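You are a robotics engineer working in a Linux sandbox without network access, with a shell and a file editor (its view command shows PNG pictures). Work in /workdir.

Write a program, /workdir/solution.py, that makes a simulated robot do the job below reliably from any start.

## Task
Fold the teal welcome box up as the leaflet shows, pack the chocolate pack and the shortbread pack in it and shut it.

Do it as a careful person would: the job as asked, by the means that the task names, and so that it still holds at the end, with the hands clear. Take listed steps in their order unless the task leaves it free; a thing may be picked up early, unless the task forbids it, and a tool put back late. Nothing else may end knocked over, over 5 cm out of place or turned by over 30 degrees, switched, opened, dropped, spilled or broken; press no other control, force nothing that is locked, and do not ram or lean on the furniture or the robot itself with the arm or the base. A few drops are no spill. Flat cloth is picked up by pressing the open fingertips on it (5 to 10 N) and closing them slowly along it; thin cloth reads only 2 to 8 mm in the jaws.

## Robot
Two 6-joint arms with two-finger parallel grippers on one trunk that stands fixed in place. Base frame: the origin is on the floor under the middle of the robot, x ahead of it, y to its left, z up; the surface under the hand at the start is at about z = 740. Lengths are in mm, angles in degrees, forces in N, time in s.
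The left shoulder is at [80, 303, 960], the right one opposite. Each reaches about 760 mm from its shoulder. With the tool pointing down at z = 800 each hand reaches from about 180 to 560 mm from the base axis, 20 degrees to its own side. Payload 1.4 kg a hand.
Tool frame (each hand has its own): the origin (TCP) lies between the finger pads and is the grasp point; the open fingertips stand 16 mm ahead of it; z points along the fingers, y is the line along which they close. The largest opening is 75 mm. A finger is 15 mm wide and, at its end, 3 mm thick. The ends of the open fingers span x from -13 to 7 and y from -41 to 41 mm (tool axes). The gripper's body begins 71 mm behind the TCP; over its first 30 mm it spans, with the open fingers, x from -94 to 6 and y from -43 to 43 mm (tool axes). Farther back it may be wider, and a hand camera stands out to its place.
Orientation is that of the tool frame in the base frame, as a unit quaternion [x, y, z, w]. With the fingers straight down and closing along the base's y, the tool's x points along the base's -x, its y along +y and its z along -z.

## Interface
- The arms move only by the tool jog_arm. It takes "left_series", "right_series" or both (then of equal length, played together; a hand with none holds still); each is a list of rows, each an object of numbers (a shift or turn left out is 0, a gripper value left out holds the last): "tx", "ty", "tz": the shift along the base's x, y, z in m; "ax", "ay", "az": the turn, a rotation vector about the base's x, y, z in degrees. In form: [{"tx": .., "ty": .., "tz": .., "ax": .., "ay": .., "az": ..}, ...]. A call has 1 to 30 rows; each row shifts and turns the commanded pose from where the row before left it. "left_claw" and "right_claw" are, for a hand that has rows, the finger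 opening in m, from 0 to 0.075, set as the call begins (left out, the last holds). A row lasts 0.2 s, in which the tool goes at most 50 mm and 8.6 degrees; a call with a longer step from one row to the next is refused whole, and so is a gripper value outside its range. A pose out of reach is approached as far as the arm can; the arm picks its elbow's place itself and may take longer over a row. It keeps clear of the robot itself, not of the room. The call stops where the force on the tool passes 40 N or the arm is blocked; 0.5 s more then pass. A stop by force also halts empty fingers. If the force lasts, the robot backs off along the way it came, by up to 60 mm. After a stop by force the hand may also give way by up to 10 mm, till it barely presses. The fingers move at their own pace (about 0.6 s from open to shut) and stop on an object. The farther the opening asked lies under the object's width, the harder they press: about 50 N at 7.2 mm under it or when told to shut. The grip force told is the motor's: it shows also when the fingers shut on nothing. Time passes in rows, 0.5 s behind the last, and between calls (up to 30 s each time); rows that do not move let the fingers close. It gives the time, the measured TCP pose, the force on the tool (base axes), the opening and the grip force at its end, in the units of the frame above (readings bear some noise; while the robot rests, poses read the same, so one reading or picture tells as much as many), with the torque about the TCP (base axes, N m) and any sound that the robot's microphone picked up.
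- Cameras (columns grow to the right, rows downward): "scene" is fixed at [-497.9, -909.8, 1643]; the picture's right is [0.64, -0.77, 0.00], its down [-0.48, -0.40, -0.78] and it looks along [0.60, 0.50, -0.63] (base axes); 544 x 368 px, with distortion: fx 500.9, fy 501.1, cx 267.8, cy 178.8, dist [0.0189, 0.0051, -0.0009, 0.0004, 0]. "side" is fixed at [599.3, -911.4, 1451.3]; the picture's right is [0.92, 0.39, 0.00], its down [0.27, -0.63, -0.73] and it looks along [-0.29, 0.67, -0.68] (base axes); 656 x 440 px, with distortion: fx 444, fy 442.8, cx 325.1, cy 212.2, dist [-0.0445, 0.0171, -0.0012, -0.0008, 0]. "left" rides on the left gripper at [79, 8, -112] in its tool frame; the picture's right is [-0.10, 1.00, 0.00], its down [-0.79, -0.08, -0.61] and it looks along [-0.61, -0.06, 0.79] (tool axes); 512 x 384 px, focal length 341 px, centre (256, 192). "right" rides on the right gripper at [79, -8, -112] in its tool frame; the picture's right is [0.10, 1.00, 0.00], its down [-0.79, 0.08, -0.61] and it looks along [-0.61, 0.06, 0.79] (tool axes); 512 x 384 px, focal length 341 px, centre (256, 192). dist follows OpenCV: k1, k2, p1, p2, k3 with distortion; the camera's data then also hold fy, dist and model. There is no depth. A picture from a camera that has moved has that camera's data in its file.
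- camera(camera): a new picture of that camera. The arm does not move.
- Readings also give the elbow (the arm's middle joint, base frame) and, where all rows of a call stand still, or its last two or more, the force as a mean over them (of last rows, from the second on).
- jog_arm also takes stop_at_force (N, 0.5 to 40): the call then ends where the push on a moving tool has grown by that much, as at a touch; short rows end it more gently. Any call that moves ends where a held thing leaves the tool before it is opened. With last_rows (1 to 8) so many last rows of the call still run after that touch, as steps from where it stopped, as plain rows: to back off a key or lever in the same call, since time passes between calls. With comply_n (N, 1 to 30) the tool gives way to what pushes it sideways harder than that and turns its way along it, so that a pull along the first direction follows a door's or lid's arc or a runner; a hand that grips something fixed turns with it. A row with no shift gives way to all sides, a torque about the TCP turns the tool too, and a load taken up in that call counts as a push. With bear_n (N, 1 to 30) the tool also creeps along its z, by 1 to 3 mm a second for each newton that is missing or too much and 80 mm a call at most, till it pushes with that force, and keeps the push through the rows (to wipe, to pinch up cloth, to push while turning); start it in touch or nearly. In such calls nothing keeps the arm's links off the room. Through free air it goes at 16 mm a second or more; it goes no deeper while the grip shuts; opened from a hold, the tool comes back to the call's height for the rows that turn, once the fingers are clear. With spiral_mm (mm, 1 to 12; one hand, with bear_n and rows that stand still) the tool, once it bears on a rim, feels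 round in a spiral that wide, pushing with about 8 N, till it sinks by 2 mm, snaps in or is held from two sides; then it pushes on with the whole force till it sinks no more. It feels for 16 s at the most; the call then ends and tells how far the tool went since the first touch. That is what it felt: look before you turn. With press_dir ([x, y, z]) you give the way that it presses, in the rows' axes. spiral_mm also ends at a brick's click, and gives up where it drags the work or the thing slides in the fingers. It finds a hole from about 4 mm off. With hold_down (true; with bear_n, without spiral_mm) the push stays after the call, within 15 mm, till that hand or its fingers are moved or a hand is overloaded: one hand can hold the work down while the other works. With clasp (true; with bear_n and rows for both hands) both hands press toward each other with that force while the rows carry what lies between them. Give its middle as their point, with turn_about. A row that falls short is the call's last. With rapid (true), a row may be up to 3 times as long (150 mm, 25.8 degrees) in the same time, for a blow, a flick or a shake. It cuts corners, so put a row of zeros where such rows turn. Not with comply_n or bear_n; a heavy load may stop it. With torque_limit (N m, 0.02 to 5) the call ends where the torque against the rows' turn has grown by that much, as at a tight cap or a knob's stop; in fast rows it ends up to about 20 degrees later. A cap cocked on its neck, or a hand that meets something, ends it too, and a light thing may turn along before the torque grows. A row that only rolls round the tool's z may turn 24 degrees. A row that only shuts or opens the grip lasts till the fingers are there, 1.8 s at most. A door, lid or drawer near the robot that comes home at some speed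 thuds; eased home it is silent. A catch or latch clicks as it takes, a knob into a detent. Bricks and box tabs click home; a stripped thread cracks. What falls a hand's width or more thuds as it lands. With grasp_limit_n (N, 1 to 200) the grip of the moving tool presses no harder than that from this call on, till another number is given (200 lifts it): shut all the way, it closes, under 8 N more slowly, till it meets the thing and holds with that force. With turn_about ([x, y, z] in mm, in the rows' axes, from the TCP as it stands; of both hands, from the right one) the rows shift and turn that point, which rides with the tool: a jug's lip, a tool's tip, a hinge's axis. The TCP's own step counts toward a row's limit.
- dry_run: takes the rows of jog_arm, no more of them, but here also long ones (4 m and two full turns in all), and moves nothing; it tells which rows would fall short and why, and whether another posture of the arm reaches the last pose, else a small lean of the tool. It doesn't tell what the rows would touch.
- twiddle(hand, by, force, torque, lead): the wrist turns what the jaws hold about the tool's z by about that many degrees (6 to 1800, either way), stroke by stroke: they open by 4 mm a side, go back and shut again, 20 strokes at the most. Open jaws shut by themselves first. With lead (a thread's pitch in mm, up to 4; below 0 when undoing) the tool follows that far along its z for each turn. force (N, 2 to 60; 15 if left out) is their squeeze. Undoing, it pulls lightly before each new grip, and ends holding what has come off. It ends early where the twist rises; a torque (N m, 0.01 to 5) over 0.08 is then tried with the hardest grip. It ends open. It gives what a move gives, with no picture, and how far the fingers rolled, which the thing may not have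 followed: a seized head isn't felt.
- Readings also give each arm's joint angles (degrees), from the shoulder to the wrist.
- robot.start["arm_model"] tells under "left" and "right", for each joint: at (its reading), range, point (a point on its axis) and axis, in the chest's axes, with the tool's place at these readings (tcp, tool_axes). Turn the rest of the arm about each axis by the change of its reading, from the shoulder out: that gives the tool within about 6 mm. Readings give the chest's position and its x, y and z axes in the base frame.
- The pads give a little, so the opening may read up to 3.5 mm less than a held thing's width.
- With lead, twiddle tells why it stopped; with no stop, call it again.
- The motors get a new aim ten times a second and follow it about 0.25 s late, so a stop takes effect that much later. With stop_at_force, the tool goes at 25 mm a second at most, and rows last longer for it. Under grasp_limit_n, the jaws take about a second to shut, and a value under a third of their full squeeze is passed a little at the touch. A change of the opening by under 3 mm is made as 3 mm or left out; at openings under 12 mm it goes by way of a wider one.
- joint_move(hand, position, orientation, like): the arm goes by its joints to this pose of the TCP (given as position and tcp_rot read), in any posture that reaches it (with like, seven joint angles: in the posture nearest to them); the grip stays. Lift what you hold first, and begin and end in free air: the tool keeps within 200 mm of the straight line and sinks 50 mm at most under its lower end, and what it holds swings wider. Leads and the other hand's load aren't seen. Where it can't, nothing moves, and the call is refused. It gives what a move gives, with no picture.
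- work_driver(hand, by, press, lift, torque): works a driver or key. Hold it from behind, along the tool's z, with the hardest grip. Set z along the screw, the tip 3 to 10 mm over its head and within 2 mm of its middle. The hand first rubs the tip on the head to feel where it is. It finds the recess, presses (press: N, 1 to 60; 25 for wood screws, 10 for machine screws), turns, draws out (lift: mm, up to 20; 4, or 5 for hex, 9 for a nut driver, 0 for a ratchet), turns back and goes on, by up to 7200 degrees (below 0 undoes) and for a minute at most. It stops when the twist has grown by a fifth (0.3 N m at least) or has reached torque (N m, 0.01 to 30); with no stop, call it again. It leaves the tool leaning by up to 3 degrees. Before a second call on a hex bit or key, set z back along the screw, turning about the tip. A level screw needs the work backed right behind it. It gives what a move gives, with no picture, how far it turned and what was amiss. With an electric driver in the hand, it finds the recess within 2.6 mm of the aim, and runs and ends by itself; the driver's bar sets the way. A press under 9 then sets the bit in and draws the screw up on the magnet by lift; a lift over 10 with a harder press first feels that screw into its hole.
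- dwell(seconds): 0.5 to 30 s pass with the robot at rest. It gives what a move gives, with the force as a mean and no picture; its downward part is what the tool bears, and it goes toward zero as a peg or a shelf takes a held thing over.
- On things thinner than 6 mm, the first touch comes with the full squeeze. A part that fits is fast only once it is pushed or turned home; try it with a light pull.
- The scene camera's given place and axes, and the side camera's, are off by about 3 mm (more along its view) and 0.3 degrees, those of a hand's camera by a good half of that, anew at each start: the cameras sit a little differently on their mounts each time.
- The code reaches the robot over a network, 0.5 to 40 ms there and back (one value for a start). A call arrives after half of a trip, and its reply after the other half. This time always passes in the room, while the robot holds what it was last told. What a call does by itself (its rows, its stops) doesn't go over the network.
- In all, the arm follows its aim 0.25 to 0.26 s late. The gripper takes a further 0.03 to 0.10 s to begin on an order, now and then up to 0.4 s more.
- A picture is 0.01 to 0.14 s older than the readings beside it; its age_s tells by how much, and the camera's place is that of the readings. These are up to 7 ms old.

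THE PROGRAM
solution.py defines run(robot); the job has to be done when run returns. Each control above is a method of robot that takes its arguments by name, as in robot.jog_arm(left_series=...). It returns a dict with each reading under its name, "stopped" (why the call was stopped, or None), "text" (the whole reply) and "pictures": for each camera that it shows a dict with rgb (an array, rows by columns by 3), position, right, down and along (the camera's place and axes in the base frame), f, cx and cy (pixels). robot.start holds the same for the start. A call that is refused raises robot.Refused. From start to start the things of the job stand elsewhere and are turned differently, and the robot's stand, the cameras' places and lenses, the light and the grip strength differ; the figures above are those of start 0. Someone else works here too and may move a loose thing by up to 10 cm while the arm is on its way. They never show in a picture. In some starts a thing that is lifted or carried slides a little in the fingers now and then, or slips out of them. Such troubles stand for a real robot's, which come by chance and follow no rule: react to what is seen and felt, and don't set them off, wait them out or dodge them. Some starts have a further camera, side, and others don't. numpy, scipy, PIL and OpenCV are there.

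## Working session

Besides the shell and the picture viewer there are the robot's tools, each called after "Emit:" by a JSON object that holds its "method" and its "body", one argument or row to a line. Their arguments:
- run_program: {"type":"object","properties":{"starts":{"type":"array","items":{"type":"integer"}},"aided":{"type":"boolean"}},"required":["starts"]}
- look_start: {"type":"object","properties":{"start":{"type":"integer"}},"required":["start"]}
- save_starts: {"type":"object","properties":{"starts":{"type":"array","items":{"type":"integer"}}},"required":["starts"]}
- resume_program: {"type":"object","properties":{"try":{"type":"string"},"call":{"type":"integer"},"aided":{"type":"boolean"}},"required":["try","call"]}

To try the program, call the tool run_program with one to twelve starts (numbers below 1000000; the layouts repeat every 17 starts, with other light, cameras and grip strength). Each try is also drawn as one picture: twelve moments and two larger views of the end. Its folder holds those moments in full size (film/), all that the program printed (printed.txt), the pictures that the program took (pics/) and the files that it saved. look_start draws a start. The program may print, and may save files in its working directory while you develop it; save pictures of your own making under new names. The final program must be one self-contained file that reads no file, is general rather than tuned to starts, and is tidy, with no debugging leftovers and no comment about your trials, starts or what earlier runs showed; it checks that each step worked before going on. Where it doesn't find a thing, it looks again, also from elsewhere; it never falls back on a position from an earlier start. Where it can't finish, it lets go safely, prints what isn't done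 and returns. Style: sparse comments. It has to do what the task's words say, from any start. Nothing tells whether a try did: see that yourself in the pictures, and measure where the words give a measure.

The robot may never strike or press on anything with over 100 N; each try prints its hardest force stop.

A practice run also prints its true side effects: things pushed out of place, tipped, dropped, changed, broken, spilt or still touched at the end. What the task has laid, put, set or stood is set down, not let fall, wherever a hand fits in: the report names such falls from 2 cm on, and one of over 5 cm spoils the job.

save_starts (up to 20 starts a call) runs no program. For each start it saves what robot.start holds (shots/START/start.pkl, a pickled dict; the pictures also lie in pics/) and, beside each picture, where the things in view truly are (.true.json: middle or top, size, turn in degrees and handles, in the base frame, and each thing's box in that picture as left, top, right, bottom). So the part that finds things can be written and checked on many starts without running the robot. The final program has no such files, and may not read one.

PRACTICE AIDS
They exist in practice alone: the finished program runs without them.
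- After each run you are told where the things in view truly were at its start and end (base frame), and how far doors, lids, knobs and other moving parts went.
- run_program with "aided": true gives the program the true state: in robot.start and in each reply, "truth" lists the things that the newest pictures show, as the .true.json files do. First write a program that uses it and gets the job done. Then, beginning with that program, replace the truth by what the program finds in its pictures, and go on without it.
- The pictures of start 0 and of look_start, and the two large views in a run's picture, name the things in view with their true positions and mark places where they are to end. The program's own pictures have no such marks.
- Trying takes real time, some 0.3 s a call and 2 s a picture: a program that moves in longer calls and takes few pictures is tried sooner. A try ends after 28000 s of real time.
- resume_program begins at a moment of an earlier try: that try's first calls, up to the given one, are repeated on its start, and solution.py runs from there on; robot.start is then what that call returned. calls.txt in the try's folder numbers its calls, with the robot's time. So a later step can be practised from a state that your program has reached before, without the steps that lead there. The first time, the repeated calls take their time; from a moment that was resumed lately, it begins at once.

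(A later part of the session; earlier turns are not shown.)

View /workdir/runs/096_start3408/film.png

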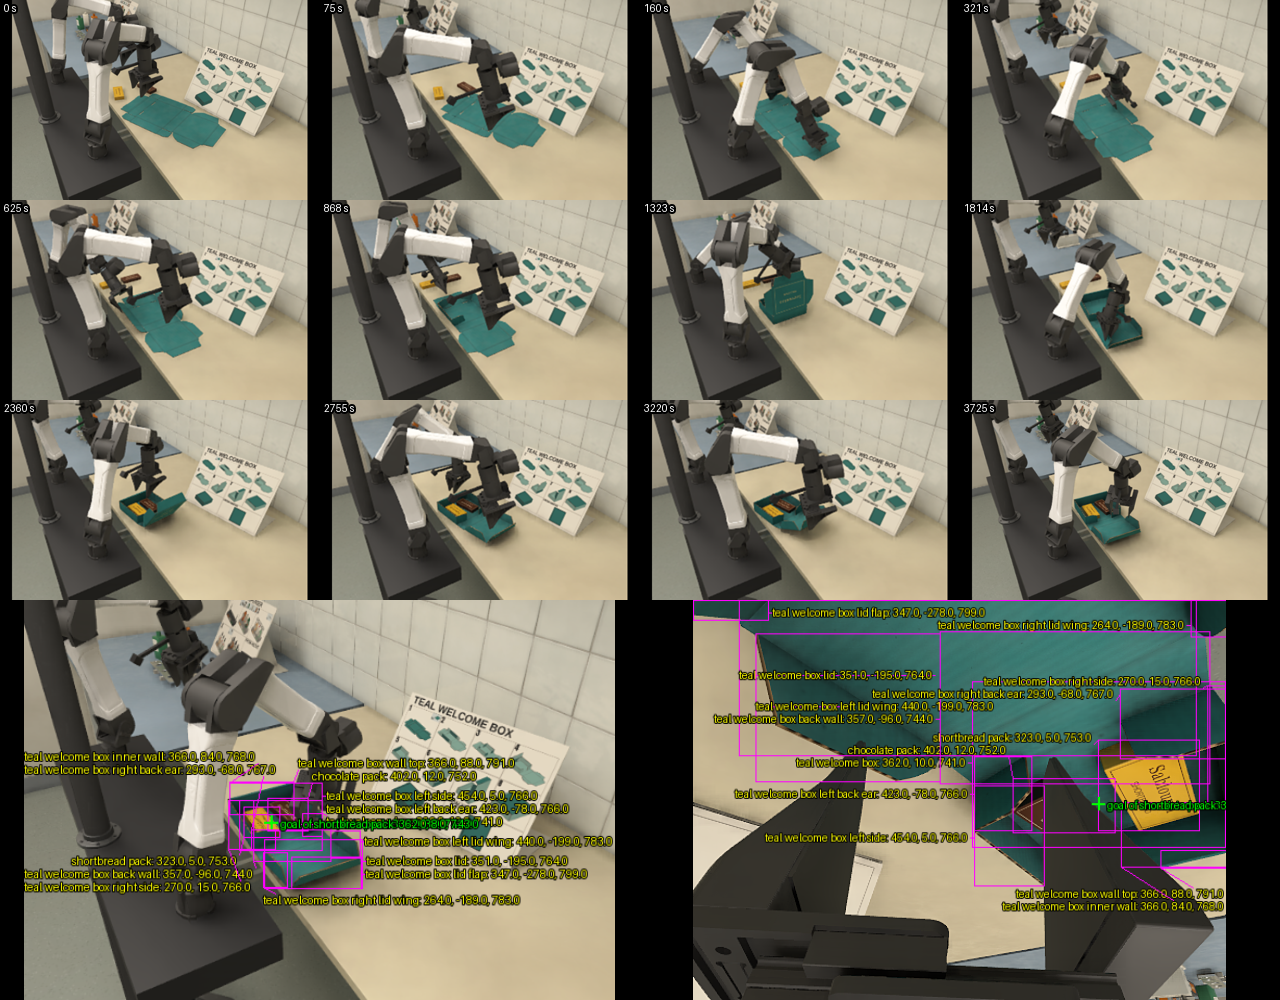

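```bash
cd /workdir/dev; wc -l *.py; cat shut.py
```

```text
   307 arm.py
   125 box.py
    24 clean.py
    17 ears.py
   519 folds.py
   181 front.py
    72 harness.py
   213 job.py
    86 kin.py
    84 lid.py
   195 main.py
    46 mock.py
    16 off.py
   186 packs.py
   111 plan.py
   414 see.py
     8 sheet.py
   156 shut.py
   124 table.py
     5 x21.py
    49 xb.py
     5 xx.py
  2943 total
from lid import *


class Pin(Hold):
    """Shut fingertips on top of the front wall, leaning away from the lid's way."""
    within = 1.3

    def __init__(self, cell, x, turn, lean, spin):
        ahead = cell.belief.place[2] / RAD + 90 + turn
        self.hand, self.push = 'left', -14 * UP
        self.R = leaning(ahead, lean, ahead + spin)
        self.tip = lowest_corner(self.R, (-3, 3))
        self.p = cell.spot(x, -74.5, 52.2) - self.R @ self.tip
        self.path = self.p[None]
        self.cost = abs(turn) / 100 + abs(x) / 100 + lean / 100


class Shut:
    """The open jaws over the lid's end. One fingertip pushes the lid, whose angle counts from the table behind the box;
    near the end the other hooks the flap in."""
    hand, wide, narrow, reach, bent = 'right', 75.0, 64.0, 120.0, 114.0

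    def __init__(self, cell, flip, side, x):
        self.state, self.flip, self.side, self.x = cell.belief.state, flip, side, x
        self.rest, self.flap = cell.belief.angle('lid'), cell.belief.angle('flap')
        self.start = cell.belief.angle('back') + self.rest
        self.across, self.back = cell.way(1, 0), cell.way(0, 1)
        self.cost = abs(side) / 150 + abs(x) / 100

    def face(self, name, angle, y, flap=0.0, upright=90.0):
        """A point on the outer face of the lid or the flap, and the way into that face."""
        back = min(angle - self.rest, upright)
        R, t = panel_frame(shaped(self.state, {'back': back, 'lid': angle - back, 'flap': flap}), name)
        return R @ [self.x, y, -HALF] + t, R[:, 2]

    def pose(self, point, jaws, width):
        """The pushing fingertip at a point, with the other one lying from it along jaws."""
        R = rot(jaws * self.side * RAD) @ frame(np.cross(self.across, jaws), self.flip * jaws)
        return point - R @ [lowest_corner(R, [0])[0] * bool(self.side), -self.flip * width / 2, 16], R

    def push(self, angle, width, gap=0.0, force=0.0, reach=reach):
        lean = np.interp(angle, (90, 150, 180), (35, 16, 10))
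        point, way = self.face('lid', angle, 130.6 + reach)
        gap += (153 - reach) * max(np.tan((90 - lean - angle) * RAD), 0) if angle < 90 else 0
        return (*self.pose(point - gap * way, rot(-self.across * lean * RAD) @ -self.back, width), force * way)

    def hook(self, angle, flap):
        tip, _ = self.face('flap', angle, 283.7 + np.interp(angle, (152, 168), (30, 25)), flap, 86)
        end, down = self.face('lid', angle, 283.7, 0, 86)
        depth = (tip - end) @ down
        point = tip - depth * down + np.cross(self.across, down) * np.sqrt(self.narrow ** 2 - depth ** 2)
        return (*self.pose(point, unit(tip - point), self.narrow), min(max(flap - self.flap, 0) / 16, 4) * self.back - 1.5 * UP)

    def outline(self, shared=False):
        angles = (140,) if shared else np.linspace(self.start, 140, 5)
        return [(*self.push(angle, self.wide)[:2], self.wide, 0 * UP) for angle in angles] + [
            (*pose[:2], self.narrow, pose[2]) for pose in (self.hook(152, self.bent), self.hook(168, self.bent - 4), self.push(180, self.narrow, 0, 6))]


class Closer(Lid):
    def hook_flap(self, shut, bent):
        """Draw the flap in, and lower the lid; tell whether the flap's edge went down behind the front wall."""
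        arm, lead, tip = self.arms[shut.hand], np.zeros(3), np.array([0, shut.flip * shut.narrow / 2, 16])
        steps = [(152, flap) for flap in np.linspace(shut.flap, bent, 4)] + [(158, bent - 2), (163, bent - 4), (169, bent - 6)]
        for a, b in zip(steps, steps[1:]):
            poses = [shut.hook(*stage) for stage in np.linspace(a, b, 3)[1:]]
            for gain in (0.7, 1.0, 1.4, 1.4):
                with suppress(Slip):
                    self.follow({shut.hand: [(p + lead, R, force) for p, R, force in poses]}, rest=0, point=tip)
                (p, R, _), (at, axes) = poses[-1], arm.pose()
                short = p + R @ tip - at - axes @ tip
                lead = np.clip(lead + gain * short, -25, [25, 25, 5])
                lead -= shut.back * min(lead @ shut.back + 5, 0)
                self.note('hook', 'left', np.round(b), self.in_box(p + R @ tip), self.in_box(at + axes @ tip))
                if b[1] < bent - 10 or short @ shut.back < 3 and (b[0] < 169 or short[2] > -4):
                    break
                poses = poses[-1:]
        if short[2] < -9:
            with suppress(Slip):
                self.follow({shut.hand: [shut.hook(*stage) for stage in np.linspace((164, bent - 10), (150, shut.flap), 6)]}, point=tip)
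        return short[2] >= -9

    def let_up(self, shut, pin, why):
        with suppress(Slip):
            self.grip(shut.hand, shut.wide)
        self.follow({shut.hand: [shut.push(angle, shut.wide, 4) for angle in range(152, 108, -4)]})
        p, R = self.target(shut.hand)
        self.go(shut.hand, p - 70 * R[:, 2], R, 12)
        self.unhold(pin)
        raise Trouble(why)

    def close(self):
        for hand in ('right', 'left'):
            self.park(OTHER[hand])
            self.locate(hand)
        shut, pin = self.plan('shut the lid', lambda: [
            Shut(self, flip, side, x) for flip in (1, -1) for side in range(-30, 31, 15) for x in (-12, 12)], LID, lambda: self.choose([
                Pin(self, x, turn, lean, spin) for x in (-20, 20) for turn in range(-30, 31, 15) for lean in (52, 60) for spin in (90, 270)], NAMES), 8)
        hand, arm = shut.hand, self.arms[shut.hand]
        self.note('pinned', pin.hand, self.in_box(self.arms[pin.hand].pose()[0] + self.arms[pin.hand].pose()[1] @ pin.tip))
        p, R, _ = shut.push(shut.start, shut.wide, 14)
        self.travel(hand, p - 70 * R[:, 2], R, shut.wide)
        self.go(hand, p, R, 12)
        self.follow({hand: [shut.push(angle, shut.wide, 0, 1.0 * (angle > 90)) for angle in np.arange(shut.start, 145, 2)]})
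        self.follow({hand: [shut.push(angle, shut.narrow, 0, 1) for angle in (146, 149, 152)]}, {hand: shut.narrow})
        self.wait(6)
        self.note('narrow', hand)
        save(self, 'half')
        if self.arms[pin.hand].pose()[0][2] < pin.p[2] - 14:
            self.let_up(shut, pin, 'the fingers have slipped off the front wall')
        if arm.pose()[0][2] > self.target(hand)[0][2] + 15:
            self.let_up(shut, pin, 'the lid does not come down')
        if not any(self.hook_flap(shut, shut.bent + more) for more in (0, 10, 20)):
            self.let_up(shut, pin, 'the flap does not go in')
        with suppress(Slip):
            self.go(hand, *shut.push(172, shut.narrow, reach=95)[:2], 8, 4, force=-2.5 * UP)
        self.note('unhooked', hand)
        self.follow({pin.hand: [(pin.p, pin.R, share * pin.push) for share in (0.6, 0.3, 0)]}, point=pin.tip)
        self.go(pin.hand, pin.p - 55 * pin.R[:, 2] + 4 * UP, pin.R, 10)
        for force in (3, 5, 8):
            self.follow({hand: [shut.push(180, shut.narrow, 0, force, 95)] * 2})
            self.note(f'home {force}', hand, arm.force)
        self.wait(12)
        self.follow({hand: [shut.push(180, shut.narrow, gap, 3 * (gap < 0), 95) for gap in (-1, 0, 15, 40, 70, 100, 140)]})
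        self.note('free', hand)
        self.wait(6)
        self.belief.assume(shaped(self.belief.state, {'back': 52, 'lid': 50}))
        self.park(pin.hand)
        self.review_lid(hand)

    def reopen(self):
        """Draw the lid back by its flap, so that it can be laid flat again."""
        hand = self.work('open the lid again', lambda: [
            Grip(self, 'flap', 'right', flip, lean, shift, 20, [({}, 0, 0), ({'back': back, 'lid': 30}, 0, 9), ({'back': 20, 'lid': 40}, 0, 0)],
                 abs(lean) / 200 + back / 100)
            for flip in (1, -1) for lean in range(-75, 76, 15) for shift in (0, 40) for back in (0, 15)], LID)
        self.review_lid(hand)

    def press_lid(self):
        """Press a lid down whose flap is already behind the front wall."""
        for hand in SIGN:
            for hold in self.presses(hand, [[self.spot(x, -30, 53)] for x in (0, -25, 25)], 8, (0, 20), NAMES)[:1]:
                self.park(OTHER[hand])
                self.hold(hold)
                self.wait(12)
                self.unhold(hold)
                self.belief.assume(shaped(self.belief.state, {'back': 52, 'lid': 50}))
                return self.review_lid(hand)
        raise Trouble('no hand can press the lid')

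    def review_lid(self, hand):
        """See how far the lid stands open."""
        self.belief.loosen(6, 2, 3)
        self.review(hand, ['back', 'lid', 'flap'], [(52, 50, 58), (52, 50, 30), (48, 25, 60), (18, 42, 45), (36, 0, 60), (3, 0, 60), (90, 62, 58), (90, 76, 96), (90, 89, 90)])
        for name in ('back', 'lid', 'flap') if self.swing() < 160 else ('lid',):
            self.check(hand, name, 8)
```

```bash
cd /workdir/dev; cat lid.py main.py
```

```text
from front import *

LID = carried_by('back')


class Lay:
    """Shut fingertips that push the open lid down onto the table."""
    hand = 'right'

    def __init__(self, cell, turn, lean):
        self.state, ahead = cell.belief.state, cell.belief.place[2] / RAD + 180
        self.angles = {name: cell.belief.angle(name) for name in ('back', 'lid')}
        self.R = leaning(ahead + turn, lean, ahead + 180)
        self.cost = abs(lean - 10) / 100 + abs(turn) / 300

    def pose(self, share, gap=0.0, force=0.0):
        R, t = panel_frame(shaped(self.state, {name: share * angle for name, angle in self.angles.items()}), 'lid')
        return R @ [0, 205, HALF + gap] + t - self.R @ lowest_corner(self.R, (-3, 3)), self.R, -force * UP

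    def outline(self, shared=False):
        return [(*self.pose(*stage)[:2], 0, 0 * UP) for stage in ((1, 35), (0, 0), (0, 80))]


class Lid(Front):
    def swing(self):
        """The lid's angle from the table behind the box."""
        return self.belief.angle('back') + self.belief.angle('lid')

    def steadying(self):
        return self.choose([Prop(self, flip, lean, shift) for flip in (1, -1) for lean in range(-45, 46, 15) for shift in (-30, 0, 30)], FRONT)

    def raise_back(self):
        """Roll the tray over its back edge, so that the table folds the back wall up against it."""
        grip, _ = self.plan('roll the tray over', lambda: [
            Grip(self, 'front', 'right', flip, lean, shift, 22, [({}, 0, 0), ({'roll': high}, 0, 0), ({'roll': 0, 'back': sets_to(high)}, 0, 0)],
                 abs(lean) / 200 + abs(shift) / 500 - high / 40)
            for flip in (1, -1) for lean in range(-45, 46, 15) for shift in (0, -25, 25) for high in (60, 70, 80, 88)], FRONT)
        hand, (p, R) = grip.hand, grip.pose(grip.states[0])
        if self.seize(grip):
            self.follow({hand: [(*grip.pose(state), -5 * UP) for state in grip.steps(1, 1.5)]}, point=(self.spot(0, 81.5) - p) @ R)
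            self.note('roll', hand, np.degrees(rotvec(self.arms[hand].pose()[1] @ R.T)))
            self.wait(9)
            self.follow({hand: [grip.pose(state) for state in grip.steps(2)]})
            self.squeezes += 2
            self.belief.assume(grip.states[-1])
            self.belief.expect('lid', self.belief.angle('lid'), 3)
        self.release(grip, grip.states[0])
        return self.check(hand, 'back')

    def lift_lid(self):
        """Carry the back wall upright by the lid's flap, and fold the flap in if it is not yet."""
        def grips():
            rest = self.belief.angle('flap')
            ends = [[({'back': back, 'flap': high}, 0, 8), ({'back': 40, 'flap': sets_to(high) + 3}, 0, 0)] for back, high in ((35, 110), (25, 110), (25, 95))]
            return [Scoop(self, 'flap', rest, 'right', flip, lean, shift,
                          [({'flap': low}, 0, 0), ({'back': 50, 'flap': flat}, 0, 0), ({'back': top}, 0, 8), ({'back': 50}, 0, 0)] + end,
                          abs(lean) / 200 + (low - 2 * top - sum(end[0][0].values())) / 60 + abs(shift) / 1000 - flat / 300)
                    for flip in (1, -1) for lean in range(-45, 46, 15) for shift in (0, -25, 25) for flat in {0, min(round(rest), 20)}
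                    for low in (max(rest, 20), max(rest + 12, 40)) for top in (90, 80) for end in ends]
        hand = self.work('take hold of the flap', grips, ['flap'] if self.swing() > 12 else LID[::-1], self.steadying)
        self.check(hand, 'back')
        return self.check(hand, 'flap')

    def fold_wing(self, name):
        hand = self.work(f'turn the {name}', lambda: [
            Scoop(self, name, self.belief.angle(name), 'right', flip, lean, shift,
                  [({name: low}, 0, 0), ({name: high}, 0, 9), ({name: sets_to(high) + 4}, 0, 0)], abs(lean) / 200 + (low - high) / 60 + abs(shift - 222) / 200)
            for flip in (1, -1) for low in (50, 60) for high in (98, 110, 125) for lean in range(-75, 76, 15) for shift in (222, 245)],
            [name], self.steadying)
        self.check(hand, 'back')
        return self.check(hand, name)

    def lay_lid(self):
        """Lay the lid back on the table, where its wings can be creased hard."""
        lay, hold = self.plan('lay the lid down', lambda: [Lay(self, turn, lean) for turn in (-45, 0, 45) for lean in (0, 10, 20, 30)],
                              LID, self.steadying)
        self.travel(lay.hand, *lay.pose(1, 35)[:2], 0)
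        self.follow({lay.hand: [lay.pose(1, 10)] + [lay.pose(share) for share in np.linspace(1, 0, 12)] + [lay.pose(0, 0, 4)]})
        self.wait(10)
        self.follow({lay.hand: [lay.pose(0, gap) for gap in (0, 10, 30, 60, 80)]})
        self.unhold(hold)
        self.belief.expect('lid', 0, 2)
        self.belief.expect('back', 0, 3)
        return self.check(lay.hand, 'back')
from packs import *

# ---------------------------------------------------------------- the job

EARS = ['front ear+', 'front ear-', 'back ear+', 'back ear-']


class Job(Packer):
    def explore(self):
        """Find the leaflet and the blank, calibrate both arms on the blank, and find the table's rim and the packs."""
        fixed = [name for name in ('scene', 'side') if name in self.robot.start['pictures']]
        views = [self.belief.view(name, self.robot.start['pictures'][name]) for name in fixed]
        for tries in range(4):
            self.belief = Belief(self.arms, self.packs)
            for hand, sign in SIGN.items():
                if tries:
                    self.travel(hand, np.array([290, (380 - 90 * tries + 60) * sign, 1050]), leaning(0, 10, 180 - 25 * sign), 75)
                    views.append(self.belief.view(hand, self.picture(hand)))
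                else:
                    self.park(hand)
            views += [self.belief.view(name, self.picture(name)) for name in fixed]
            leaflet, match = find_leaflet(views)
            self.fixtures = surface(leaflet_corners(leaflet if match > 0.25 else np.array([520, -150, 0.0])), 12)
            self.belief.place[:], share = find_blank(views)
            self.note('found', None, leaflet, round(match, 2), self.belief.place, round(share, 2))
            if share > 0.45 and all(self.calibrate(hand) for hand in SIGN):
                break
            views = views[-len(fixed):]
        else:
            raise Trouble('the blank is not to be seen')
        self.look('scene')
        views = [self.peer('right', (300, -120), 340, OVERVIEW)]
        self.park('right')
        views += [self.peer('left', at, 340, OVERVIEW) for at in ((290, 130), (400, 400), (560, 130))]
        views = [view for view in views if view]
        self.rim = find_rim(views)
        if self.rim is None:
            raise Trouble('the table is not to be seen')
        self.note('rim', None, self.rim)
        for name in PACKS:
            if self.sight_pack(name, views) < 0.8:
                self.spot_pack(name)

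    def calibrate(self, hand):
        self.park(OTHER[hand])
        seen = 0
        for tries in range(12):
            seen += self.survey(hand) > SURE
            if seen == 6:
                return True
            if tries > seen + 1:
                self.belief.loosen(8, 3)
                self.look('scene')
        return False

    def keeps(self, name, least, slack):
        """Whether a crease has taken enough of a set; once it has, some springing back is let pass."""
        if self.belief.angle(name) >= least:
            self.creased.add(name)
        return self.belief.angle(name) >= least - slack * (name in self.creased)

    def next_step(self):
        """What the box needs next: where it should stand for that, the work, and the panel that is worked on."""
        angle = self.belief.angle
        if not self.locked():
            if self.bend() > 160 or angle('front') > 25 and self.bend() > 45:
                return (385, 0, 200), self.roll_front, 'front'
            for name, x in (('side-', 368), ('side+', 428)):
                if not self.keeps(name, 74, 14):
                    return (x, -30, 180), lambda: self.crease(name, 140, 32), name
            for name in EARS:
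                if not self.keeps(name, 72, 10):
                    return (395, -20, 180), lambda: self.fold_ear(name), name
            if self.bend() < 22:
                return (395, -20, 180), lambda: self.pry('top', self.bend()), 'top'
            return (395, -20, 180), self.raise_front, 'front'
        if self.swing() > 162:
            return (None, self.press_lid, 'back') if self.swing() < 175 else None
        if self.squeezes > 3:
            return None, self.seat_front, 'front'
        if angle('lid') > 22:
            # With a set in the lid's crease the wings would catch on the back ears.
            return (400, 10, 190), self.reopen if self.swing() > 72 else self.lay_lid, 'back'
        if angle('flap') < 44:
            if self.swing() > 12 or angle('flap') > 30:
                return (400, 10, 180), self.lift_lid, 'back'
            return (None, self.seat_front, 'front') if self.squeezes else ((400, 10, 180), self.raise_back, 'back')
        for name, place in (('wing+', (420, 20, 187)), ('wing-', (400, 30, 162))):
            if angle(name) < 48:
                return (place, lambda: self.fold_wing(name), name) if self.swing() > 15 else (None, self.lift_lid, 'back')
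        for name in ('wing-', 'wing+'):
            if not self.keeps(name, 84, 5):
                return ((400, 10, 175), lambda: self.press_over(name, 150, 34), name) if self.swing() < 9 else (None, self.lay_lid, 'back')
        if self.swing() < 25:
            return (400, 10, 180), self.lift_lid, 'back'
        if self.squeezes:
            return None, self.seat_front, 'front'
        for name in sorted(PACKS, key=lambda name: name in self.loose()):
            if not self.stowed(name):
                return (400, 10, 180), lambda: self.stow(name), None
        return (400, 10, 190), self.close, 'back'

    def back_off(self, hand, rise):
        """Let go, and draw the fingers back along themselves, or else as nearly so as there is room."""
        arm, space = self.arms[hand], self.space(hand)
        if arm.width > 0.8:
            self.grip(hand, arm.width + 28)
        p, R = arm.pose()
        least = min(space.gaps(arm.q, arm.width)[1] - 3, 15)
        for back, up in ((90, rise), (60, rise + 20), (35, rise + 45), (0, 60), (20, 20)):
            q, margin = arm.solve(p - back * R[:, 2] + up * UP, R)
            if margin > 0.03 and space.gaps(q, arm.width)[1] > least:
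                return self.go(hand, p - back * R[:, 2] + up * UP, R, 10)

    def withdraw(self):
        """Take the hands clear, that one last which holds the box down."""
        for hand in sorted(SIGN, key=lambda hand: hand == self.holder):
            arm = self.arms[hand]
            for tries in range(4):
                try:
                    self.sync(arm)
                    if tries or self.space(hand).gaps(arm.q, arm.width)[0] < 60:
                        self.back_off(hand, 40 * bool(tries))
                    self.park(hand)
                    break
                except (Trouble, self.robot.Refused) as trouble:
                    print('trouble in withdrawing:', trouble)
                    self.note('withdraw', None, trouble)

    def recover(self, name):
        self.withdraw()
        self.belief.loosen(10, 4, 4)
        if name == 'front' or self.locked() and self.swing() < 160:
            self.review_front('left')
        if name == 'back':
            self.review_lid('right')
        elif name and name != 'front':
            self.check('left' if name in FRONT + EARS[:2] else 'right', name, 20)
        else:
            self.locate('left')

    def prepare(self):
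        for _ in range(3):
            try:
                return self.explore()
            except (Trouble, self.robot.Refused) as trouble:
                print('trouble:', trouble)
                self.note('TROUBLE', None, trouble)
                self.withdraw()
        raise Trouble('the things on the table were not all found')

    def finish(self):
        """Do what the box needs next till it is shut. After a trouble, see anew how the panel stands that was worked on."""
        troubles, unsure, panel = 0, False, None
        for _ in range(90):
            try:
                if unsure:
                    self.recover(panel)
                unsure, panel = True, None
                if not self.locked():
                    self.clear_table()
                step = self.next_step()
                if step is None:
                    return
                self.repeats(step[2])
                if step[0]:
                    self.bring(*step[0])
                _, work, panel = step
                work()
                unsure = False
                save(self, self.robot.n)
            except (Trouble, self.robot.Refused) as trouble:
                print('trouble:', trouble)
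                self.note('TROUBLE', None, trouble)
                troubles += 1
                if troubles > 14:
                    raise
        raise Trouble('the work takes too many steps')

    def undone(self):
        """What is left of the job."""
        left = ['folding the box'] * (not self.locked() or not {'wing+', 'wing-'} <= self.creased)
        left += [f'packing the {name} pack' for name in PACKS if name not in self.packs or not self.stowed(name)]
        return ', '.join(left + ['shutting the box'])


def run(robot):
    job = Job(robot)
    try:
        job.prepare()
        job.finish()
        print('The box is folded, packed and shut.')
    except Exception as error:
        print(f'Not done: {job.undone()} ({error}).')
    job.withdraw()
```

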